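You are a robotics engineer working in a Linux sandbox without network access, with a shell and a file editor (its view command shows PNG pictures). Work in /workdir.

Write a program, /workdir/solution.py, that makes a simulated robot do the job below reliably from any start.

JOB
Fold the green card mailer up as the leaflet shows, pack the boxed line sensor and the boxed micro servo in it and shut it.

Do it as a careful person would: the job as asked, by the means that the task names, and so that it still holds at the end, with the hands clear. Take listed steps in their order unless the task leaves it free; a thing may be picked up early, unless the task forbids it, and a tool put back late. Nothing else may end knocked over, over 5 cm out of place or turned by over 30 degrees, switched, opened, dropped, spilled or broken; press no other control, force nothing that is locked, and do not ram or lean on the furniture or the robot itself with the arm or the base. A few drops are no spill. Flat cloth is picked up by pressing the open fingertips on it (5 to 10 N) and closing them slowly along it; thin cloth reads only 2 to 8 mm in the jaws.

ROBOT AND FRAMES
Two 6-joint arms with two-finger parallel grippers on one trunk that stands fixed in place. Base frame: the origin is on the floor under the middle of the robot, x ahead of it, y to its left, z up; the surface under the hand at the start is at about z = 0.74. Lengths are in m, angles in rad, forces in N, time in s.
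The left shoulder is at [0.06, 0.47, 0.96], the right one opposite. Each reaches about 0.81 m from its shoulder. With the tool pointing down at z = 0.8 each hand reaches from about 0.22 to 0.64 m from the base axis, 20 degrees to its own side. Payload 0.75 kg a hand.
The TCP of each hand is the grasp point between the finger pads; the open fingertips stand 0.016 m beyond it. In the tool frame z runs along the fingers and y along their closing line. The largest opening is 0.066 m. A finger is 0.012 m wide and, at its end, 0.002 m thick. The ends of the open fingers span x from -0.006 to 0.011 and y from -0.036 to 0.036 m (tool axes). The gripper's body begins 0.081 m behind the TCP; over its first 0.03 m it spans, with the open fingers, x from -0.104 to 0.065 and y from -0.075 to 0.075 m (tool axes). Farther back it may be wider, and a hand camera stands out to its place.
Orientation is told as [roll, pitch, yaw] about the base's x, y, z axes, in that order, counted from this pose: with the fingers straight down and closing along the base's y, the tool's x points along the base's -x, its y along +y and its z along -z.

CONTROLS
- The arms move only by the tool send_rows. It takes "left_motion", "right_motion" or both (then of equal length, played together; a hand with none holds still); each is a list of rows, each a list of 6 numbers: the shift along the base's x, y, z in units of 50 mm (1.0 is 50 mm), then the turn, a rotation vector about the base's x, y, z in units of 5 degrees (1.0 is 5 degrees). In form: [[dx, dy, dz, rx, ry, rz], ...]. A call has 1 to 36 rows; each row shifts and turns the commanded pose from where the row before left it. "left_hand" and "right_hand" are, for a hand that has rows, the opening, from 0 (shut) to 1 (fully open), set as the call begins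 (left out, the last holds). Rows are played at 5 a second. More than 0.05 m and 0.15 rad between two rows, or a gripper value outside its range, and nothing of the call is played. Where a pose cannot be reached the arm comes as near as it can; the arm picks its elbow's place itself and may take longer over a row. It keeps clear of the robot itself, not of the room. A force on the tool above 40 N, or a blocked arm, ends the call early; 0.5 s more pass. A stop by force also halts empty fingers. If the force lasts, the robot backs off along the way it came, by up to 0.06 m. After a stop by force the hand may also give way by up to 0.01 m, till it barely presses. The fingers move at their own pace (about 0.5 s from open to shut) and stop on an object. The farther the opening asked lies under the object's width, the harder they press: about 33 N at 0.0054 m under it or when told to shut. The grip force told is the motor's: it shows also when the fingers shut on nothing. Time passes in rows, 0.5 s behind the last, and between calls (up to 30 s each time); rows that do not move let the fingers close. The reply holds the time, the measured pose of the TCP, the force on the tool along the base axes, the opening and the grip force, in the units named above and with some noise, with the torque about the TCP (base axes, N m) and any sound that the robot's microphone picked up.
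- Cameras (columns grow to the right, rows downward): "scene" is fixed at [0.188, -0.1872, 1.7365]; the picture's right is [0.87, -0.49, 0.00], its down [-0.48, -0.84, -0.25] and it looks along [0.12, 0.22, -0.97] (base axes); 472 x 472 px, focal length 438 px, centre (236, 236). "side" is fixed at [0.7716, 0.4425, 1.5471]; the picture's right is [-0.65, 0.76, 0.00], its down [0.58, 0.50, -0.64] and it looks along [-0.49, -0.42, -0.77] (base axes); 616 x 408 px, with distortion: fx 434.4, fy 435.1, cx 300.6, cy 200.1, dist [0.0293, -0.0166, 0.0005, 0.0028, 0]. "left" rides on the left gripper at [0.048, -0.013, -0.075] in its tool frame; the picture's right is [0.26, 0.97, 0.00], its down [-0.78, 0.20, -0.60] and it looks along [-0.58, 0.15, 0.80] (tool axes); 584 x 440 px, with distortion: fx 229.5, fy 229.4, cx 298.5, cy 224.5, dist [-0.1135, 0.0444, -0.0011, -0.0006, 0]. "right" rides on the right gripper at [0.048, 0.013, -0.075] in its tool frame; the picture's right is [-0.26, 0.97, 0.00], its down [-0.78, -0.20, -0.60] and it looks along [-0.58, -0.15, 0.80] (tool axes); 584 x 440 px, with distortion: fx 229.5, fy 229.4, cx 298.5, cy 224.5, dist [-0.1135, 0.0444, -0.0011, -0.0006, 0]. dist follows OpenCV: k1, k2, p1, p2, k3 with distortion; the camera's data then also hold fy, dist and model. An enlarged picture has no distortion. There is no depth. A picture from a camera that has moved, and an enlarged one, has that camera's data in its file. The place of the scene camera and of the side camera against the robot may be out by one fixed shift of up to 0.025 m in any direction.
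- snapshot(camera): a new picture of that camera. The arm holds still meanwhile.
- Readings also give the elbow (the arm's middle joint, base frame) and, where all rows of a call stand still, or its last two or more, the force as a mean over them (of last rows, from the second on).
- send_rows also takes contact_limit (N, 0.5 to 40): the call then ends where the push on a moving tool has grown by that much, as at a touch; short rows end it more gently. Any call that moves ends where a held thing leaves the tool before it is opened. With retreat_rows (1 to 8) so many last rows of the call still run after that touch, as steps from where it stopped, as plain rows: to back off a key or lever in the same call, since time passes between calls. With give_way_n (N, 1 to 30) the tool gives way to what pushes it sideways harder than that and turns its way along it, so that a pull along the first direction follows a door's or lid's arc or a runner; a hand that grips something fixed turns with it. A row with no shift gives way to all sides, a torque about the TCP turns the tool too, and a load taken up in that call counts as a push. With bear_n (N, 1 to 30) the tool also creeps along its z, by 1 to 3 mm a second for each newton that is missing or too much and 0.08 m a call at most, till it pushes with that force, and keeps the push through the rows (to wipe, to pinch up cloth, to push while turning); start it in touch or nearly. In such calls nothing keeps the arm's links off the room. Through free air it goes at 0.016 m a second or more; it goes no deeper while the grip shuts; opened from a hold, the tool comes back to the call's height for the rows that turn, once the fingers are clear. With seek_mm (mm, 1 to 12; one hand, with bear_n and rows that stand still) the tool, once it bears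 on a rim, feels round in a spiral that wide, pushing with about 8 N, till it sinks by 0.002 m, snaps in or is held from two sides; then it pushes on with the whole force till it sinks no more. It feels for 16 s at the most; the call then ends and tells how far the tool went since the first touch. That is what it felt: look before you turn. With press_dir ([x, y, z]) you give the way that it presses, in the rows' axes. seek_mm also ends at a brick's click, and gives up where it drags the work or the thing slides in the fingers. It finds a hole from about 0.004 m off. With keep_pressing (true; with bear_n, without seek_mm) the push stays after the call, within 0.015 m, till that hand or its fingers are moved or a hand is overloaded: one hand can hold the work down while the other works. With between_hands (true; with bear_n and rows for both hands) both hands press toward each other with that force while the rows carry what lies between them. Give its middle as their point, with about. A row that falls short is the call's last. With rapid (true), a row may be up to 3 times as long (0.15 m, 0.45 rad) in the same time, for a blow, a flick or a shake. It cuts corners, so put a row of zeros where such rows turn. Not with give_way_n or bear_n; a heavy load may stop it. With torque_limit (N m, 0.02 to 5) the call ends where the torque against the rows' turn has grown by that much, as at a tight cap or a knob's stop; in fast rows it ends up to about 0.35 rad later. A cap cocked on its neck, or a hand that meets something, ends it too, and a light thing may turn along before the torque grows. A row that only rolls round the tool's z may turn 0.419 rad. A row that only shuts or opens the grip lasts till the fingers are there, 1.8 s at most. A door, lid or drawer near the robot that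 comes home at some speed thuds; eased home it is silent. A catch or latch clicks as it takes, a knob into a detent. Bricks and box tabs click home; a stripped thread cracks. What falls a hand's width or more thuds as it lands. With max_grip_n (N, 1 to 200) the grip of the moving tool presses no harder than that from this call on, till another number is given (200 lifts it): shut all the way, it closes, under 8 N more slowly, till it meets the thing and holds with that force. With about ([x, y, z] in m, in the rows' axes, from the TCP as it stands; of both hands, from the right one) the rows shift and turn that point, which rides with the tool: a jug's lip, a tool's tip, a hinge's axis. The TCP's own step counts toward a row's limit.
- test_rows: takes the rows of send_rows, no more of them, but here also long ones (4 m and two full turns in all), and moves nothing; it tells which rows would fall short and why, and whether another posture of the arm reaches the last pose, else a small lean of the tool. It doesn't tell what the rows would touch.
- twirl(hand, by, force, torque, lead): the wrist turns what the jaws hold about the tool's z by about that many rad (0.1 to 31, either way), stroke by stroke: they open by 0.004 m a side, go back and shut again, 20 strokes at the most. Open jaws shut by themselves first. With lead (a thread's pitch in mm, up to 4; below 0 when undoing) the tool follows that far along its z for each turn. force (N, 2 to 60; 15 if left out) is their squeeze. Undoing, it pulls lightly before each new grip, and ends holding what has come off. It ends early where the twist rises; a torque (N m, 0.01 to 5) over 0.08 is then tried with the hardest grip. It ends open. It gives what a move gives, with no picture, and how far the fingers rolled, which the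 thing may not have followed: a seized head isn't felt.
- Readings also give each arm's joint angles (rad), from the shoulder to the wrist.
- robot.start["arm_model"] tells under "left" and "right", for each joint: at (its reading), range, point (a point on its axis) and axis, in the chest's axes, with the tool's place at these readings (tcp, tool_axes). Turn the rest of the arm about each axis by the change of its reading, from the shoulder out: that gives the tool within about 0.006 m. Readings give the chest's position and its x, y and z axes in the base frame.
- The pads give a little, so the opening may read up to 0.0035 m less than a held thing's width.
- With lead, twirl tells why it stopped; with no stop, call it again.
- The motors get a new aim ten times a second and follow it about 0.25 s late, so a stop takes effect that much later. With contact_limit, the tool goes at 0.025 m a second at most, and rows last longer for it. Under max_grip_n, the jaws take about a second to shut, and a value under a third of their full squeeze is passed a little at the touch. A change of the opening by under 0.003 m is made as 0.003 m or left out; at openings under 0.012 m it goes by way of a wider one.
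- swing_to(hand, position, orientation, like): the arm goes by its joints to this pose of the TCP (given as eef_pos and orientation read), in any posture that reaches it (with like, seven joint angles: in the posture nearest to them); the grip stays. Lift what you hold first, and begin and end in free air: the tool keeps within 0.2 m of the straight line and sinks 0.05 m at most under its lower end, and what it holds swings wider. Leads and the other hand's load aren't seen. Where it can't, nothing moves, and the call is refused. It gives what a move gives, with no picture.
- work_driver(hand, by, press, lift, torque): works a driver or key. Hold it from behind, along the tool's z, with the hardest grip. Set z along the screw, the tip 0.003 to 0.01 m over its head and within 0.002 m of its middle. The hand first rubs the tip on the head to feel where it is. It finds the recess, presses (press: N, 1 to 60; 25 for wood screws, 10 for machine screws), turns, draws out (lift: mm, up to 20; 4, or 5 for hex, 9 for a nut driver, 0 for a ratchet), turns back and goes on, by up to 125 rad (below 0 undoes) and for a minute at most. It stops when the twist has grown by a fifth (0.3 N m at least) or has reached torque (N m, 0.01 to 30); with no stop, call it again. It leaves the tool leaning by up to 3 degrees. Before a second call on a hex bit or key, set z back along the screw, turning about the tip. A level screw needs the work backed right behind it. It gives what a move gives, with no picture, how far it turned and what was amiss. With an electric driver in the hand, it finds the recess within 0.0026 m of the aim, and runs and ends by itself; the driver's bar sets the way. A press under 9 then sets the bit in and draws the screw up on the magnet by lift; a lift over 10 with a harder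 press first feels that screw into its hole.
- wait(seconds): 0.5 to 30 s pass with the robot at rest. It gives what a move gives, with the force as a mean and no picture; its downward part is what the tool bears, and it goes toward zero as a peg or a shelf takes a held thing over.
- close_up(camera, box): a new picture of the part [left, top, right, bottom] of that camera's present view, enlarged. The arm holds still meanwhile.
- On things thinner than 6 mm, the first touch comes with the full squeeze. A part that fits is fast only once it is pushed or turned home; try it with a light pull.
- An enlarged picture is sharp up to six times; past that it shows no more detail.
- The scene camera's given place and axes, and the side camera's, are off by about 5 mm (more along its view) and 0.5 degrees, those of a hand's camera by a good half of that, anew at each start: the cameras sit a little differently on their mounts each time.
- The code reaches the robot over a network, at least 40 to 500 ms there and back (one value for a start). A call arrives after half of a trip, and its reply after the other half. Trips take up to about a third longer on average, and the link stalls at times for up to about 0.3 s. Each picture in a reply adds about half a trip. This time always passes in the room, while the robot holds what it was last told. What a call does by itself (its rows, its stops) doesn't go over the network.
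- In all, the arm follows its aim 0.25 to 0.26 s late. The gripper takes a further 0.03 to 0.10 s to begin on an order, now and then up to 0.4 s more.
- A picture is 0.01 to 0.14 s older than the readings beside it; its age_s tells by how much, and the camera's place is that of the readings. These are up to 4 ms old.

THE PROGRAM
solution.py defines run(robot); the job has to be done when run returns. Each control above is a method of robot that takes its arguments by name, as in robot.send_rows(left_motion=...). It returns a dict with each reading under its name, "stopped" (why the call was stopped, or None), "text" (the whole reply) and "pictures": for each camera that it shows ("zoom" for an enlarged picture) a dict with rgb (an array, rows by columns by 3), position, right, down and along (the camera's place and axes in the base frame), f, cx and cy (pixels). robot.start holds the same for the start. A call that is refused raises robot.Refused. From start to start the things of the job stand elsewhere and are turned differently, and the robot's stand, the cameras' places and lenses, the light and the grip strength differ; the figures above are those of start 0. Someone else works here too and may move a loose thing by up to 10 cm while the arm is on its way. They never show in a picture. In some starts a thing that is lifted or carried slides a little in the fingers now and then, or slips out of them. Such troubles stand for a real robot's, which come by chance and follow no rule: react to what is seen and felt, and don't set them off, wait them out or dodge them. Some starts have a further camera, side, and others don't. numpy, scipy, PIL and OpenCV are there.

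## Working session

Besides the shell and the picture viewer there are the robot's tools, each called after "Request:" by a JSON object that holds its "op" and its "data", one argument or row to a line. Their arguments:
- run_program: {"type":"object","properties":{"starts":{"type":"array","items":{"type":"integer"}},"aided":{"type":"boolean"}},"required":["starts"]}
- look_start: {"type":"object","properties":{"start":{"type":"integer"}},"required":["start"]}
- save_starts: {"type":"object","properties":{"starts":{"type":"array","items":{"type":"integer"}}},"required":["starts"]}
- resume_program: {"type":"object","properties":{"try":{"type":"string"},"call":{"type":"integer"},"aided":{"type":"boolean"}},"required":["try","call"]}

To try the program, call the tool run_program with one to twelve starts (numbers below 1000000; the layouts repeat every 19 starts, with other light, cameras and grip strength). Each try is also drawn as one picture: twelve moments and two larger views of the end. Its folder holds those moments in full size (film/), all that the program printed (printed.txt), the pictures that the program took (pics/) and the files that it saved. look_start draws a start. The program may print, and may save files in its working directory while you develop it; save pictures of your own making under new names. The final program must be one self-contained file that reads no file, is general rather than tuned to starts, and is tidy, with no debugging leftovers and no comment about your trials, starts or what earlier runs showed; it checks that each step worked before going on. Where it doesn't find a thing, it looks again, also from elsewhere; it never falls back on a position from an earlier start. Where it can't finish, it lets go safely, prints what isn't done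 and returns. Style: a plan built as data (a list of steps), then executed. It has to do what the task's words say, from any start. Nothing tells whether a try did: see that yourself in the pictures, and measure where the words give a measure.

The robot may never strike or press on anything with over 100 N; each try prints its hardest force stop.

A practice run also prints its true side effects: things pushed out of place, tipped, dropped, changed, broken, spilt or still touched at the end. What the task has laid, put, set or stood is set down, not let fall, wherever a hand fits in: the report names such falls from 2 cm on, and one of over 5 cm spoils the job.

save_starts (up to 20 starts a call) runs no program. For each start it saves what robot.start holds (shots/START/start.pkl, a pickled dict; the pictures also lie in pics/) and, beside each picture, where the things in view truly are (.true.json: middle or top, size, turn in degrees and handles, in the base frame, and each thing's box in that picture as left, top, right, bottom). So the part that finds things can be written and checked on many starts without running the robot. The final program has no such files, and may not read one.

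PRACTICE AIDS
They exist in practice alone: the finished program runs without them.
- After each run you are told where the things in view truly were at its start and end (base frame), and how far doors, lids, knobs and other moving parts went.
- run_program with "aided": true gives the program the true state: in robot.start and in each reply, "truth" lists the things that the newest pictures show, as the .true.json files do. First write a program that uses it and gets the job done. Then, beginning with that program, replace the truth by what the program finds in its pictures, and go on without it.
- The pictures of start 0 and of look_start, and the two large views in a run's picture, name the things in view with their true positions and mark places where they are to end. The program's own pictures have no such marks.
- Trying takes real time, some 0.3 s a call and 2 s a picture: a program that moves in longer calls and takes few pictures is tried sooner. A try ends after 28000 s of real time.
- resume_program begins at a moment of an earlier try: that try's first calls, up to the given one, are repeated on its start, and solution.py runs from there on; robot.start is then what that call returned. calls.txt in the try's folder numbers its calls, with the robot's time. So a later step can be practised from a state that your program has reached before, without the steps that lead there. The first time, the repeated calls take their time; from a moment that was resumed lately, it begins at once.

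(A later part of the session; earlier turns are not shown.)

```bash
cd /workdir && ls -la w runs && wc -l w/*.py
```

```text
runs:
total 68
drwxr-xr-x 17 agent agent 4096 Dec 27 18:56 .
drwxr-xr-x  7 agent agent 4096 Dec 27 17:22 ..
drwxr-xr-x  4 agent agent 4096 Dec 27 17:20 002_start17
drwxr-xr-x  4 agent agent 4096 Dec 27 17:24 003_start0
drwxr-xr-x  4 agent agent 4096 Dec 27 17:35 004_start0
drwxr-xr-x  4 agent agent 4096 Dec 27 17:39 005_start0
drwxr-xr-x  4 agent agent 4096 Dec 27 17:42 006_start0
drwxr-xr-x  3 agent agent 4096 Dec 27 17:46 007_start0
drwxr-xr-x  3 agent agent 4096 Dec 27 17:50 008_start0
drwxr-xr-x  4 agent agent 4096 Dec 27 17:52 009_start7
drwxr-xr-x  4 agent agent 4096 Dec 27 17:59 010_start0
drwxr-xr-x  4 agent agent 4096 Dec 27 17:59 010_start7
drwxr-xr-x  4 agent agent 4096 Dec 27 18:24 011_start7
drwxr-xr-x  4 agent agent 4096 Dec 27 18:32 012_start7
drwxr-xr-x  3 agent agent 4096 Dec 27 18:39 013_start7
drwxr-xr-x  3 agent agent 4096 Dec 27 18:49 014_start7
drwxr-xr-x  4 agent agent 4096 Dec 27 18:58 015_start7

w:
total 15468
drwxr-xr-x 2 agent agent    4096 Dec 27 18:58 .
drwxr-xr-x 7 agent agent    4096 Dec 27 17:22 ..
-rw-r--r-- 1 agent agent  155257 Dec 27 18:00 D.pkl
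-rw-r--r-- 1 agent agent    7451 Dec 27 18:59 arm.py
-rw-r--r-- 1 agent agent    4313 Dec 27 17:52 base.py
-rw-r--r-- 1 agent agent 2322139 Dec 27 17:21 blank.png
-rw-r--r-- 1 agent agent    3771 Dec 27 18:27 cal.py
-rw-r--r-- 1 agent agent     445 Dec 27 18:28 cal0.pkl
-rw-r--r-- 1 agent agent     445 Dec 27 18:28 cal7.pkl
-rw-r--r-- 1 agent agent    3263 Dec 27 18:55 dry.py
-rw-r--r-- 1 agent agent     879 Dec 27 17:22 e1.py
-rw-r--r-- 1 agent agent    1007 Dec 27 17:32 e2.py
-rw-r--r-- 1 agent agent     505 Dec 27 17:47 e3.py
-rw-r--r-- 1 agent agent     789 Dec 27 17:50 e4.py
-rw-r--r-- 1 agent agent    1352 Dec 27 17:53 e5.py
-rw-r--r-- 1 agent agent     686 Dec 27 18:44 e6.py
-rw-r--r-- 1 agent agent    2106 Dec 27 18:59 e7.py
-rw-r--r-- 1 agent agent    1496 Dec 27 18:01 kin.py
-rw-r--r-- 1 agent agent 3378199 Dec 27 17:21 leaf.png
-rw-r--r-- 1 agent agent  714312 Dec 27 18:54 m.png
-rw-r--r-- 1 agent agent 4348941 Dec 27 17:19 m1.png
-rw-r--r-- 1 agent agent 1534741 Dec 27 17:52 m2.png
-rw-r--r-- 1 agent agent    3042 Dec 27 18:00 model.py
-rw-r--r-- 1 agent agent     567 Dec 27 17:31 mont.py
-rw-r--r-- 1 agent agent 3273554 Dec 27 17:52 rect.png
-rw-r--r-- 1 agent agent    1329 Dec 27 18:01 t.py
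-rw-r--r-- 1 agent agent     733 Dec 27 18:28 t2.py
-rw-r--r-- 1 agent agent    2047 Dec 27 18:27 t3.py
-rw-r--r-- 1 agent agent     454 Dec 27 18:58 t4.py
-rw-r--r-- 1 agent agent    3069 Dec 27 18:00 vis.py
  127 w/arm.py
   77 w/base.py
   55 w/cal.py
   47 w/dry.py
   14 w/e1.py
   18 w/e2.py
   11 w/e3.py
   16 w/e4.py
   25 w/e5.py
   10 w/e6.py
   31 w/e7.py
   30 w/kin.py
   51 w/model.py
   10 w/mont.py
   22 w/t.py
   13 w/t2.py
   25 w/t3.py
    7 w/t4.py
   54 w/vis.py
  643 total
```

```bash
cd /workdir && cat w/base.py w/kin.py w/model.py w/arm.py w/e7.py
```

```text
import numpy as np, json, cv2, time
from scipy.spatial.transform import Rotation as Rot
R0=np.diag([-1.,1,-1])
def rot_of(rpy): return Rot.from_euler('xyz',rpy).as_matrix()@R0
def rpy_of(R): return Rot.from_matrix(R@R0).as_euler('xyz')
def rv(v): return Rot.from_rotvec(v).as_matrix()
def unit(v): v=np.asarray(v,float); return v/np.linalg.norm(v)
def frame(z,y):
    z=unit(z); y=np.asarray(y,float); y=unit(y-z*(y@z)); return np.column_stack([np.cross(y,z),y,z])
def f3(v,n=1): return '['+' '.join(f'{x:.{n}f}' for x in np.ravel(v))+']'
class Bot:
    def __init__(s,robot):
        s.r=robot; s.last=robot.start
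        s.cmd={h:s.pose(h) for h in('left','right')}
    def pose(s,h): return np.array(s.last[h+'_eef_pos']),rot_of(s.last[h+'_orientation'])
    def move(s,speed=0.02,turn=0.1,settle=0,**kw):
        paths={h:kw.pop(h) for h in('left','right') if h in kw}
        rows={h:[] for h in paths}
        for k in range(max(len(p) for p in paths.values())):
            seg={}
            for h,p in paths.items():
                P,R=p[min(k,len(p)-1)]
                seg[h]=(np.array(P)-s.cmd[h][0],Rot.from_matrix(R@s.cmd[h][1].T).as_rotvec()); s.cmd[h]=(np.array(P,float),R)
            n=int(max(1,np.ceil(max(max(np.linalg.norm(d)/speed,np.linalg.norm(w)/turn) for d,w in seg.values()))))
            for h,(d,w) in seg.items(): rows[h]+=[list(d/n/0.05)+list(w/n/np.radians(5))]*n
        for h in rows: rows[h]+=[[0]*6]*settle
        N=len(rows[h])
        for i in range(0,N,36):
            s.last=s.r.send_rows(**{h+'_motion':rows[h][i:i+36] for h in rows},**kw)
            if s.last['stopped']:
                print('STOPPED',s.last['stopped'])
                for h in rows: s.cmd[h]=s.pose(h)
                break
        with open('log.jsonl','a') as f:
            f.write(json.dumps({'cmd':{h:[s.cmd[h][0].tolist(),s.cmd[h][1].tolist()] for h in s.cmd},'r':{k:v for k,v in s.last.items() if k not in('pictures',)}})+'\n')
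        return s.last
    def show(s,h,tag=''):
        p,R=s.pose(h); c,Rc=s.cmd[h]
        print(tag,h,'t',s.last['time_s'],'pos',f3(p*1e3),'err',f3((p-c)*1e3),'rerr',f3(np.degrees(Rot.from_matrix(R@Rc.T).as_rotvec())),'F',s.last[h+'_wrist_force'],'w',s.last[h+'_grip_width'])
def project(c,P):
    d=np.atleast_2d(P)-c['position']; z=d@c['along']; x=d@c['right']/z; y=d@c['down']/z
    if 'dist' in c:
        k1,k2,p1,p2,k3=c['dist']; r2=x*x+y*y; g=1+k1*r2+k2*r2*r2
        x,y=x*g+2*p1*x*y+p2*(r2+2*x*x),y*g+p1*(r2+2*y*y)+2*p2*x*y
    return np.column_stack([c['cx']+c['f']*x,c['cy']+c.get('fy',c['f'])*y])
def zoom(robot,cam,P,size):
    c=robot.start['pictures'][cam]; u,v=project(c,P)[0]; H,W=c['rgb'].shape[:2]
    r=size/2*c['f']/((np.array(P)-c['position'])@c['along']); rx=r*W/H
    u=np.clip(u,rx,W-rx); v=np.clip(v,r,H-r)
    return robot.close_up(camera=cam,box=[int(u-rx),int(v-r),int(u+rx),int(v+r)])
STD=('stops so','time_s','left_','right_','left joints','right joints','chest','taken')
def extra(r): return [l for l in r['text'].split('\n') if not l.startswith(STD)]
SH={'left':np.array([0.06,0.47,0.96]),'right':np.array([0.06,-0.47,0.96])}
def lean(az,tilt,y):
    az,tilt=np.radians([az,tilt]); return frame((np.sin(tilt)*np.cos(az),np.sin(tilt)*np.sin(az),-np.cos(tilt)),y)
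def tip(P,R): return (np.array(P,float)-0.016*R[:,2],R)
def short(n):
    return n.replace('green card mailer','').replace('right','R').replace('left','L').replace(' wall','').replace(' ','')
def angles(r): return {short(t['name']):t['now'] for t in r.get('truth',[]) if 'now' in t}
def state(r):
    o=''
    for t in r.get('truth',[]):
        if t['name']=='green card mailer': o=f"M{f3(np.array(t['centre'])*1e3,0)}{t['yaw']:.0f}/{t['tilt']} "
    return o+' '.join(f'{k}={v:.0f}' for k,v in sorted(angles(r).items()) if abs(v)>0.6)

def mk(b):
    def mv(tag,**k):
        r=b.move(**k); o=tag
        for h in('left','right'):
            if h in k:
                p,R=b.pose(h); c,Rc=b.cmd[h]; t=p+0.016*R[:,2]
                o+=f" {h[0]}tip{f3(t*1e3)} e{f3((t-c-0.016*Rc[:,2])*1e3,0)} F{f3(r[h+'_wrist_force'],0)}"
        print(o,state(r),*extra(r)); return r
    return mv
def load(f):
    c=json.load(open(f[:-4]+'.json')); c={k:(np.array(v) if isinstance(v,list) else v) for k,v in c.items()}
    c['rgb']=cv2.imread(f)[:,:,::-1].copy(); return c
L1=np.hypot(0.3,0.05955); A1=np.arctan2(0.05955,0.3); L2=0.3; L3=0.1997
def ry(a): c,s=np.cos(a),np.sin(a); return np.array([[c,0,s],[0,1,0],[-s,0,c]])
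def rz(a): c,s=np.cos(a),np.sin(a); return np.array([[c,-s,0],[s,c,0],[0,0,1]])
def rx(a): c,s=np.cos(a),np.sin(a); return np.array([[1,0,0],[0,c,-s],[0,s,c]])
E=np.array([[0,0,1.],[0,1,0],[-1,0,0]])
def fk(h,q):
    """q = six joints. Returns tcp, R, elbow, wrist."""
    g=1 if h=='right' else -1
    A=rz(g*q[0])@ry(q[1]); el=SH[h]+A@[0.05955,0,0.3]
    B=A@ry(q[2]-np.pi/2+0.0); wr=el+B@[L2,0,0]
    C=B@rx(g*q[3])@ry(q[4])@rx(g*q[5]); R=C@E
    return wr+L3*R[:,2],R,el,wr
def ik(h,p,R,flip=False):
    g=1 if h=='right' else -1
    w=np.array(p)-L3*R[:,2]-SH[h]; az=np.arctan2(w[1],w[0]); r=np.hypot(w[0],w[1]); d=np.hypot(r,w[2])
    if d>L1+L2: return None
    e=np.arctan2(w[2],r)+np.arccos((L1*L1+d*d-L2*L2)/(2*L1*d)); q1=np.pi/2-e-A1
    slope=np.arctan2(L1*np.sin(e)-w[2],r-L1*np.cos(e)); q2=slope-q1+np.pi/2
    M=(rz(az)@ry(slope)).T@R@E.T
    s=-1 if flip else 1
    b=s*np.arccos(np.clip(M[0,0],-1,1)); a=np.arctan2(s*M[1,0],-s*M[2,0]); c=np.arctan2(s*M[0,1],s*M[0,2])
    return np.array([g*az,q1,q2,g*a,b,g*c])
TIP=np.array([0.0036,0,0.0156])
def jac(h,q):
    """Jacobian of the fingertip."""
    p,R=fk(h,q)[:2]; p=p+R@TIP; J=np.zeros((6,6))
    for j in range(6):
        d=np.zeros(6); d[j]=1e-6; p2,R2=fk(h,q+d)[:2]; D=R2@R.T
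        J[:3,j]=(p2+R2@TIP-p)/1e-6; J[3:,j]=np.array([D[2,1],D[0,2],D[1,0]])/1e-6
    return J
CARD=0.003
def _mirror(pts): return [(u,-v) for u,v in pts]
def _panels():
    """name -> (parent, hinge point, hinge axis, outline); flat blank, mm, u towards the lid, v to the left."""
    def both(half): return half+_mirror(half)[::-1]
    notch=[(-113.4+11*np.cos(a),11.2*np.sin(a)) for a in np.radians([15,45,70,90])]
    P={'base':(None,(0,0),(1,0),both([(-54,93.3),(54.1,93.3)])),
       'front':('base',(-54,0),(0,1),both(notch+[(-113.4,91.2),(-54,91.2)])),
       'back':('base',(54.1,0),(0,-1),both([(54.1,91.2),(114.3,91.2)])),
       'lid':('back',(113,0),(0,-1),both([(113,83.3),(218.8,83.3)])),
       'tuck':('lid',(217.4,0),(0,-1),both([(217.4,77.7),(249,77.7),(257.2,76),(264.8,70.9),(269.2,64.1),(270.9,55.8)]))}
    ear=[(57.6,89.9),(57.6,135.8),(61.8,140.3),(95.5,140.2),(109.8,115),(111.2,89.9)]
    side={'outer':('base',93.3,[(-55.6,93.3),(-55.6,153.8),(55.6,153.8),(55.6,93.3)]),
          'top':('outer',152.3,[(-51.5,152.3),(-51.5,159.2),(51.5,159.2),(51.5,152.3)]),
          'inner':('top',159.15,[(-51.4,159.2),(-48.4,216.9),(-40,216.9),(-16,216.9),(16,216.9),(40,216.9),(48.4,216.9),(51.4,159.2)]),
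          'fear':('front',89.9,[(-u,v) for u,v in ear]),'bear':('back',89.9,ear),
          'wing':('lid',81.85,[(116.5,81.85),(117.7,90.7),(121.6,99.2),(128,107.6),(137,116.3),(149,125.1),(160.8,132.3),(193.5,132.3),(212.2,81.85)])}
    for s,g in(('L',1),('R',-1)):
        for n,(par,v,pts) in side.items():
            P[s+n]=(s+par if par in side else par,(0,g*v),(g,0),pts if g>0 else _mirror(pts))
    return {n:(par,np.array([*p,0])*1e-3,np.array([*a,0.]),np.array([(u,v,0) for u,v in pts])*1e-3) for n,(par,p,a,pts) in P.items()}
PANELS=_panels()
def place_panels(pose,fold):
    """pose = (x, y, z of the card's mid-plane, yaw); fold = {panel: degrees}. -> {panel: (R, t)}"""
    out={'base':(rz(pose[3]),np.array(pose[:3],float))}
    for n,(par,p,a,_) in PANELS.items():
        if par:
            R,t=out[par]; H=rv(a*np.radians(fold.get(n,0))); out[n]=(R@H,t+R@(p-H@p))
    return out
def inside(poly,pts):
    x,y=pts[:,0:1],pts[:,1:2]; a=poly; b=np.roll(poly,-1,0)
    with np.errstate(divide='ignore',invalid='ignore'):
        hit=((a[:,1]>y)!=(b[:,1]>y))&(x<a[:,0]+(y-a[:,1])*(b[:,0]-a[:,0])/(b[:,1]-a[:,1]))
    return hit.sum(1)%2==1
def _rim(step=0.004):
    rows=[]
    for n,(_,_,_,poly) in PANELS.items():
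        for a,b in zip(poly,np.roll(poly,-1,0)):
            L=np.linalg.norm(b-a); t=(b-a)/L; o=np.array([t[1],-t[0],0])
            if inside(poly,((a+b)/2+3e-4*o)[None])[0]: o=-o
            k=max(1,int((L-0.002)/step))
            for s in (np.arange(k)+0.5)/k:
                p=a+(b-a)*s
                if n[1:]=='inner' and abs(p[1])>0.216 and 0.015<abs(p[0])<0.041: continue
                rows.append((n,p,t,o))
    names=np.array([r[0] for r in rows]); P,T,O=(np.array([r[i] for r in rows]) for i in(1,2,3))
    free=np.ones(len(P),bool)
    for d in(0.001,0.004,0.007):
        for n in PANELS: free&=~inside(PANELS[n][3],P+d*O)
    return names,P,T,O,free
RIM=_rim()
SIDES=('left','right'); SGN={'left':1,'right':-1}
DRAG=np.array([5,11.5,5,1,0,6])*1e-3
STIFF=np.array([43,265,227,78,37,10.4])
def logm(R): return Rot.from_matrix(R).as_rotvec()
def tip_of(h,q): p,R=fk(h,q)[:2]; return p+R@TIP,R
def joints_for(h,P,R): return ik(h,np.asarray(P)-R@TIP,R)
def sag(h,q):
    p,R,el,wr=fk(h,q); out=rz(-SGN[h]*q[0])[:,0]; c=p-0.12*R[:,2]-0.01*R[:,0]
    t2=9.81*(0.7*(wr-el)+0.9*(c-el))@out; t1=t2+9.81*2.6*(el-SH[h])@out
    return np.array([0,0.002*t1,0.0013*t2,0,0,0])
class Arm:
    def __init__(s,h,r):
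        s.h=h; s.off=np.zeros(6); s.drag=np.zeros(6); s.bias=np.zeros(6); s.grip=1.0; s.read(r); s.restart()
    def read(s,r):
        h=s.h; s.q=np.delete(r[h+'_joint angles'],2); s.p=np.array(r[h+'_eef_pos']); s.R=rot_of(r[h+'_orientation'])
        s.force=np.array(r[h+'_wrist_force']); s.width=r[h+'_grip_width']
    def restart(s): s.sent=(s.p,s.R); s.aim=s.q.copy(); s.drag[:]=0; s.push=np.zeros(3)
    def pose(s):
        P,R=tip_of(s.h,s.q+s.off); return P+s.p-fk(s.h,s.q)[0],R
    def goal(s): return tip_of(s.h,s.aim+s.off)
    def error(s):
        (P,R),(Pg,Rg)=s.pose(),s.goal(); return np.r_[P-Pg,logm(R@Rg.T)]
    def row(s,q):
        s.push=q[6:]; q=q[:6]-s.off; s.drag=np.clip(s.drag+(q-s.aim)/0.003,-1,1); s.aim=q
        P,R=tip_of(s.h,q+DRAG*s.drag-sag(s.h,q)+jac(s.h,q+s.off)[:3].T@s.push/STIFF); R=rv(-s.bias[3:])@R; p=P-s.bias[:3]-[0,0,0.007]-R@TIP
        d,w=p-s.sent[0],logm(R@s.sent[1].T); k=min(1,0.049/max(np.linalg.norm(d),1e-9),0.148/max(np.linalg.norm(w),1e-9))
        s.sent=(s.sent[0]+k*d,rv(k*w)@s.sent[1])
        return [*(k*d/0.05),*(k*w/np.radians(5))]
    def leg(s,x0,by_joints,P,R,F=(0,0,0)):
        """function of 0..1 -> joints and push"""
        q1=joints_for(s.h,P,R)
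        if q1 is None: raise ValueError(f'{s.h} out of reach {P}')
        x1=np.r_[q1,F]
        if by_joints: return lambda t:x0+(x1-x0)*t
        P0,Ra=tip_of(s.h,x0); w=logm(R@Ra.T)
        return lambda t:np.r_[joints_for(s.h,P0+(P-P0)*t,rv(w*t)@Ra),(x0+(x1-x0)*t)[6:]]
class Rig:
    def __init__(s,robot):
        s.robot=robot; s.last=robot.start; s.arm={h:Arm(h,robot.start) for h in SIDES}; s.calls=0
    def go(s,paths,speed=0.1,grip=None,by_joints=False,rest=0,learn=False,**kw):
        """paths: {hand: [(P,R),...]}; speed m/s"""
        n=max(len(p) for p in paths.values()); at={h:np.r_[s.arm[h].aim+s.arm[h].off,s.arm[h].push] for h in paths}; pts={h:[at[h]] for h in paths}; T=[0]
        for k in range(n):
            legs={h:s.arm[h].leg(at[h],by_joints,*p[min(k,len(p)-1)]) for h,p in paths.items()}
            for t in np.linspace(0,1,9)[1:]:
                dt=1e-6
                for h in paths:
                    q=legs[h](t); (P0,Ra),(P1,Rb)=tip_of(h,at[h]),tip_of(h,q)
                    dt=max(dt,np.linalg.norm(P1-P0)/speed,np.linalg.norm(logm(Rb@Ra.T))/min(0.6,speed*12),np.abs(q-at[h])[:6].max()/min(1.0,speed*20),np.abs(q-at[h])[6:].max()/15); at[h]=q; pts[h].append(q)
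                T.append(T[-1]+dt)
        N=max(1,int(np.ceil(T[-1]/0.2))); ts=np.r_[np.linspace(0,T[-1],N+1)[1:],[T[-1]]*rest]
        Q={h:np.column_stack([np.interp(ts,T,c) for c in np.array(pts[h]).T]) for h in paths}
        for h,g in (grip or {}).items(): s.arm[h].grip=g; kw[h+'_hand']=g
        for i in range(0,len(ts),36):
            s.take(s.robot.send_rows(**{h+'_motion':[s.arm[h].row(q) for q in Q[h][i:i+36]] for h in paths},**kw))
            if s.last['stopped']:
                print('STOPPED',s.last['stopped'])
                for h in paths: s.arm[h].restart()
                return False
        if learn:
            for h in paths: s.arm[h].bias+=s.arm[h].error()*np.array([.7,.7,.7,.4,.4,.4])
        return True
    def take(s,r):
        s.last=r; s.calls+=1
        for a in s.arm.values(): a.read(r)
        with open('log.jsonl','a') as f:
            f.write(json.dumps({'arm':{h:{'sent':[a.sent[0].tolist(),a.sent[1].tolist()],'aim':a.aim.tolist(),'drag':a.drag.tolist(),'bias':a.bias.tolist(),'off':a.off.tolist(),'push':a.push.tolist(),'grip':a.grip} for h,a in s.arm.items()},'r':{k:v for k,v in r.items() if k!='pictures'}})+'\n')
    def restore(s,run):
        for l in open(f'/workdir/runs/{run}/log.jsonl'):
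            d=json.loads(l)
            if d['r']['time_s']>s.robot.start['time_s']+1e-6: break
            keep=d
        for h,a in s.arm.items():
            d=keep['arm'][h]; a.sent=tuple(map(np.array,d['sent'])); a.grip=d['grip']
            for k in('aim','drag','bias','off','push'): setattr(a,k,np.array(d[k]))
import pickle
class Dev:
    """Experiment helpers in the mailer frame (mm, z from the bench)."""
    def __init__(s,robot,start=7,run=None):
        s.rig=Rig(robot); s.robot=robot; pose,s.cal=pickle.load(open(f'/workdir/w/cal{start}.pkl','rb')); s.M=np.r_[pose[:2],0.74]; s.yaw=pose[2]; s.ang={}
        s.shift=pose-{7:(0.3552,0.0104,0),0:(0.3322,-0.0519,0.003)}[start]
        for h in SIDES: s.rig.arm[h].off=s.cal[h][:6]
        if run: s.rig.restore(run)
        s.track()
    def track(s):
        for t in s.rig.last.get('truth',[]):
            if t['name']=='green card mailer':
                c=np.array(t['centre'][:2])+s.shift[:2]; y=np.radians(t['yaw']+90)+s.shift[2]; s.seen=t
                if np.abs(c-s.M[:2]).max()>0.0009: s.M[:2]=c
                if abs(y-s.yaw)>0.012: s.yaw=y
        s.ang.update(angles(s.rig.last))
    def W(s,p,R,F=(0,0,0)): return s.M+rz(s.yaw)@np.array(p,float)*1e-3,rz(s.yaw)@R,rz(s.yaw)@F
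    def go(s,tag,speed=0.1,quiet=False,**k):
        paths={h:[s.W(*x) for x in k.pop(h[0].upper())] for h in SIDES if h[0].upper() in k}
        M,yaw=s.M.copy(),s.yaw
        ok=s.rig.go(paths,speed,**k); o=tag; s.track()
        for h in paths:
            a=s.rig.arm[h]; Q=rz(-yaw)
            o+=f" {h[0]}{f3(Q@(a.pose()[0]-M)*1e3)}e{f3(Q@a.error()[:3]*1e3,0)}F{f3(Q@a.force,0)}"
        if not quiet or not ok or extra(s.rig.last): print(o,state(s.rig.last),*extra(s.rig.last))
        return ok
    def shot(s,*cams):
        for c in cams: s.robot.snapshot(camera=c)
    def zoom(s,cam,p,size):
        import pickle
        c=pickle.load(open('/workdir/shots/7/start.pkl','rb'))['pictures'][cam]; P=s.W(p,np.eye(3))[0]; u,v=project(c,P)[0]; H,W=c['rgb'].shape[:2]
        r=size/2*c['f']/((P-c['position'])@c['along']); w=r*W/H
        u=np.clip(u,w,W-w); v=np.clip(v,r,H-r); s.robot.close_up(camera=cam,box=[int(u-w),int(v-r),int(u+w),int(v+r)])
def pad(X,R,s,gap,F=(0,0,0)): return (np.array(X,float)-s*gap/2*R[:,1],R,F)
def cs(a): return np.cos(np.radians(a)),np.sin(np.radians(a))
def about(H,e,a,r,off=0,n=(0,0,1)):
    c,s=cs(a); e=np.array(e,float); n=np.array(n,float)
    return np.array(H,float)+r*(c*e+s*n)+off*(s*e-c*n),c*e+s*n
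def tool(du,dv,y):
    """Hand stands du, dv degrees towards +u, +v of its tip."""
    return frame(-unit([np.tan(np.radians(du)),np.tan(np.radians(dv)),1]),y)
def joystick(H,e,L,R,top,N=5):
    """land, preload, arc with the pad of the open gripper's outer finger"""
    e=np.array(e,float); X=np.array(H,float)+e*L; X[2]=0; k=np.sign(R[:,1]@e)
    land=[pad(X+3*e+[0,0,7],R,k,66.6),pad(X+3*e,R,k,66.6,(0,0,-4))]
    load=[pad(X,R,k,66.6,-N*e+[0,0,-2])]
    arc=[]
    for a in np.linspace(0,top,int(top/10)+1)[1:]:
        P,d=about(H,e,a,L,1.2); arc.append(pad(P,R,k,66.6,-N*d))
    return land,load,arc
def on_panel(name,fold,p,Rl):
    R,t=place_panels((0,0,0.0015,0),fold)[name]; return R@np.array(p,float)+t*1e3,R@Rl
def run(robot):
    d=Dev(robot)
    Rh=tool(-25,-22,(0,1,0)); Rl=tool(-5,8,(0,1,0)); H=(177,81.85,1.5); e=(0,1,0)
    land,load,arc=joystick(H,e,50.45,Rl,75)
    d.go('to',0.2,L=[(land[0][0]+[0,0,80],Rl)],R=[((170,-60,80),Rh)],by_joints=True,grip={'right':0,'left':1},learn=True,quiet=True)
    d.go('to',0.1,L=[(land[0][0]+[0,0,8],Rl)],R=[((170,-60,18),Rh)],learn=True,rest=1,quiet=True)
    d.go('near',L=land[:1],R=[((170,-60,10),Rh)],learn=True,rest=1,quiet=True)
    d.zoom('scene',(170,70,0),0.12)
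    d.go('land',0.03,L=land[1:],R=[((170,-60,3),Rh),((170,-60,3),Rh,(0,0,-18))],rest=1)
    d.go('load',0.02,L=load,rest=1)
    d.go('arc',0.04,L=arc[:2]); d.go('arc',0.05,L=arc[2:])
    d.go('off',0.1,L=[pad((177,100,70),Rl,1,66.6),((177,140,70),Rl)],R=[((170,-60,6),Rh),((170,-60,50),Rh)])
    w=d.ang.get('Llidwing',0) if 'Fake' not in str(robot) else 36
    if w<25: return
    Rh=tool(-10,-35,(0,1,0))
    def grasp(b,l,w,be=0,r=28): return on_panel('Lwing',{'back':b,'lid':l,'Lwing':w},(180,81.85+r,0),rz(np.radians(-be))@frame((0,-1,0),(0,0,1)))
    d.go('turn',0.2,L=[(grasp(0,0,w,0,90)[0]+[0,0,40],grasp(0,0,w)[1])],R=[((-25,-130,40),Rh)],by_joints=True,grip={'left':0.35},quiet=True)
    d.go('pre',0.15,L=[grasp(0,0,w,0,70)],R=[((-25,-130,14),Rh)],learn=True,rest=1)
    d.go('in',0.06,L=[grasp(0,0,w)],R=[((-25,-130,3),Rh),((-25,-130,3),Rh,(0,0,-12))],rest=1)
    d.go('pinch',L=[grasp(0,0,w)],grip={'left':0},rest=3); print(d.rig.arm['left'].width)
    d.zoom('scene',(110,40,40),0.2)
    last=np.array((0,0,w,0))
    for k in((20,0,w*.8,0),(60,0,w*.3,12),(100,-5,0,25),(130,-18,0,25),(150,-30,0,25)):
        if not d.go(f'crank{k[0]}',0.08,L=[grasp(*(last+(k-last)*t)) for t in(.25,.5,.75,1)]): return
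        last=np.array(k)
    d.zoom('side',(0,0,50),0.25)
    d.rig.take(robot.wait(seconds=12))
    d.go('ret',0.08,L=[grasp(150-60*t,-30+15*t,0,25) for t in(.25,.5,.75,1)])
    d.go('rel',0.1,L=[grasp(90,-15,0,25)],grip={'left':0.6},rest=2)
    d.go('out',0.1,L=[grasp(90,-15,0,25,90)])
    d.zoom('side',(60,0,100),0.25);d.rig.take(robot.wait(seconds=1)); print(state(d.rig.last))
```

Request:
{"op": "run_program", "data": {
  "starts": [7],
  "aided": true
}}

```text
start 7: the program ran to its end; ended at 57 s after 26 calls; force stops 0; side effects: post box right side is still touched; picture: runs/016_start7/film.png
truly, at the start (base frame, m): green card mailer middle [0.355, 0.01, 0.741], turned -90.0 degrees; boxed line sensor middle [0.456, -0.285, 0.748], turned -122.0 degrees; green card mailer inside top [0.359, 0.01, 0.743], turned -90.0 degrees; boxed micro servo middle [0.414, 0.328, 0.748], turned -103.0 degrees; green card mailer left outer wall middle [0.355, 0.133, 0.741], turned to -0.0 degrees (shut 90.0, open 0.0); green card mailer left wall top middle [0.355, 0.166, 0.741], turned to 0.0 degrees (shut 90.0, open 0.0); green card mailer left front ear middle [0.273, 0.124, 0.741], turned to -0.0 degrees (shut 90.0, open 0.0); green card mailer left inner wall middle [0.355, 0.199, 0.741], turned to 0.0 degrees (shut 90.0, open 0.0); green card mailer left back ear middle [0.437, 0.124, 0.741], turned to 0.0 degrees (shut 90.0, open 0.0); green card mailer right wall top middle [0.355, -0.145, 0.741], turned to 0.0 degrees (shut 90.0, open 0.0); green card mailer right outer wall middle [0.355, -0.113, 0.741], turned to -0.0 degrees (shut 90.0, open 0.0); green card mailer right inner wall middle [0.355, -0.178, 0.741], turned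 to 0.0 degrees (shut 90.0, open 0.0); green card mailer right front ear middle [0.273, -0.103, 0.741], turned to -0.0 degrees (shut 90.0, open 0.0); green card mailer front wall middle [0.272, 0.01, 0.741], turned to 0.0 degrees (shut 90.0, open 0.0); green card mailer right back ear middle [0.438, -0.103, 0.741], turned to 0.0 degrees (shut 90.0, open 0.0); green card mailer back wall middle [0.439, 0.01, 0.741], turned to -0.0 degrees (shut 90.0, open 0.0)
truly, at the end (base frame, m): green card mailer middle [0.314, 0.017, 0.742], turned -73.0 degrees; boxed line sensor middle [0.456, -0.285, 0.748], turned -122.0 degrees; green card mailer inside top [0.318, 0.018, 0.743], turned -73.0 degrees; boxed micro servo middle [0.414, 0.328, 0.748], turned -103.0 degrees; green card mailer right outer wall middle [0.351, -0.101, 0.741], turned to -0.1 degrees (shut 90.0, open 0.0); green card mailer right wall top middle [0.361, -0.132, 0.742], turned to 1.3 degrees (shut 90.0, open 0.0); green card mailer right front ear middle [0.27, -0.116, 0.742], turned to 1.2 degrees (shut 90.0, open 0.0); green card mailer right inner wall middle [0.37, -0.163, 0.742], turned to -0.0 degrees (shut 90.0, open 0.0); green card mailer left lid wing middle [0.38, 0.146, 0.843], turned to 7.2 degrees (shut 90.0, open 0.0); green card mailer right back ear middle [0.413, -0.072, 0.766], turned to 0.1 degrees (shut 90.0, open 0.0); green card mailer left back ear middle [0.345, 0.145, 0.766], turned to 0.0 degrees (shut 90.0, open 0.0); green card mailer front wall middle [0.235, -0.008, 0.742], turned to 0.6 degrees (shut 90.0, open 0.0); green card mailer right lid wing middle [0.444, -0.051, 0.841], turned to 0.2 degrees (shut 90.0, open 0.0); green card mailer back wall middle [0.38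, 0.037, 0.767], turned to 60.3 degrees (shut 90.0, open 0.0); green card mailer left inner wall middle [0.258, 0.196, 0.742], turned to 0.1 degrees (shut 90.0, open 0.0); green card mailer left wall top middle [0.268, 0.165, 0.742], turned to 0.0 degrees (shut 90.0, open 0.0)
truly, parts that move: green card mailer left outer wall turns from 90 (shut) to 0 (open) degrees: -0 at the start, -0 to -0 on the way, 0 at the end; green card mailer left wall top turns from 90 (shut) to 0 (open) degrees: 0 at the start, 0 to 0 on the way, 0 at the end; green card mailer left front ear turns from 90 (shut) to 0 (open) degrees: -0 at the start, -0 to -0 on the way, -0 at the end; green card mailer left inner wall turns from 90 (shut) to 0 (open) degrees: 0 at the start, 0 to 0.1 on the way, 0.1 at the end; green card mailer left back ear turns from 90 (shut) to 0 (open) degrees: 0 at the start, 0 to 0 on the way, 0 at the end; green card mailer right wall top turns from 90 (shut) to 0 (open) degrees: 0 at the start, 0 to 3.5 on the way, 1.3 at the end; green card mailer right outer wall turns from 90 (shut) to 0 (open) degrees: -0 at the start, -0.1 to 4.8 on the way, -0.1 at the end; green card mailer right inner wall turns from 90 (shut) to 0 (open) degrees: 0 at the start, 0 to 0 on the way, -0 at the end
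land l[175.9 104.6 5.8]e[-1 2 1]F[-5 3 9] r[172.1 -60.6 5.1]e[2 -1 2]F[4 2 17] M[355 11 742]-90/0 
load l[174.2 99.2 5.4]e[-2 -0 1]F[-2 11 7] M[355 11 742]-90/0 
arc l[173.6 98.4 12.7]e[-3 2 -11]F[4 6 -3] M[355 10 742]-90/0 Llidwing=8
arc l[175.0 69.1 51.7]e[-2 6 -3]F[-7 9 7] M[355 10 742]-90/0 Llidwing=67
off l[175.4 140.6 66.3]e[-2 1 -4]F[5 -4 -1] r[170.3 -59.4 47.5]e[0 1 -2]F[1 1 -2] M[356 11 742]-90/0 Llidwing=32
pre l[173.9 137.4 36.5]e[-6 -4 -2]F[-4 2 2] r[-27.0 -123.7 15.1]e[-2 6 1]F[-2 -2 2] M[356 11 742]-90/0 Llidwing=32
in l[178.9 108.2 14.6]e[-1 3 -2]F[-3 1 2] r[-26.8 -124.8 4.4]e[-2 5 1]F[-1 1 13] M[356 11 742]-90/0 Llidwing=32
pinch l[179.5 106.7 16.5]e[-1 1 0]F[-6 3 4] M[356 11 742]-90/0 Llidwing=31
0.002
crank20 l[167.6 109.7 50.9]e[-1 3 -5]F[5 -2 -3] M[354 11 745]-89/2 Llidwing=24 Rbackear=1 Rfrontear=2 Router=2 back=10 lid=9
crank60 l[117.0 112.1 111.2]e[4 3 -2]F[4 -2 -2] M[345 14 750]-85/5 Llidwing=6 Rbackear=1 Rfrontear=5 Router=5 Rtop=1 back=37 lid=21
crank100 l[46.0 113.3 127.9]e[8 3 2]F[3 -0 -0] M[333 17 744]-81/2 Llidwing=-1 Rbackear=-1 Rfrontear=2 Router=2 Rtop=2 lid=20
crank130 l[4.1 111.9 117.6]e[13 2 9]F[-0 8 14] M[323 17 741]-77/0 Rbackear=-1 Rfrontear=1 Rtop=2 lid=18
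crank150 l[6.3 108.9 113.5]e[37 -1 24]F[2 4 9] M[323 17 741]-77/0 Llidwing=2 Rbackear=-1 Rfrontear=1 Rtop=2 lid=8 left hand out of reach, approached as far as the arm can: row 1 (row 1: the arm would meet the robot's body; short by 0.003 m and 0.0 rad)
ret l[91.3 108.6 133.6]e[20 -1 8]F[-5 -1 -3] M[314 17 753]-73/5 Llidwing=-7 Rfrontear=2 Router=2 Rtop=4 front=1 lid=6
rel l[99.7 108.4 141.8]e[28 -1 17]F[2 -2 -2] M[314 17 742]-73/0 Llidwing=7 Rfrontear=1 Rtop=1 back=60 lid=6
out l[101.5 171.2 141.8]e[30 -1 17]F[2 -2 -3] M[314 17 742]-73/0 Llidwing=7 Rfrontear=1 Rtop=1 back=60
M[314 17 742]-73/0 Llidwing=7 Rfrontear=1 Rtop=1 back=60
```

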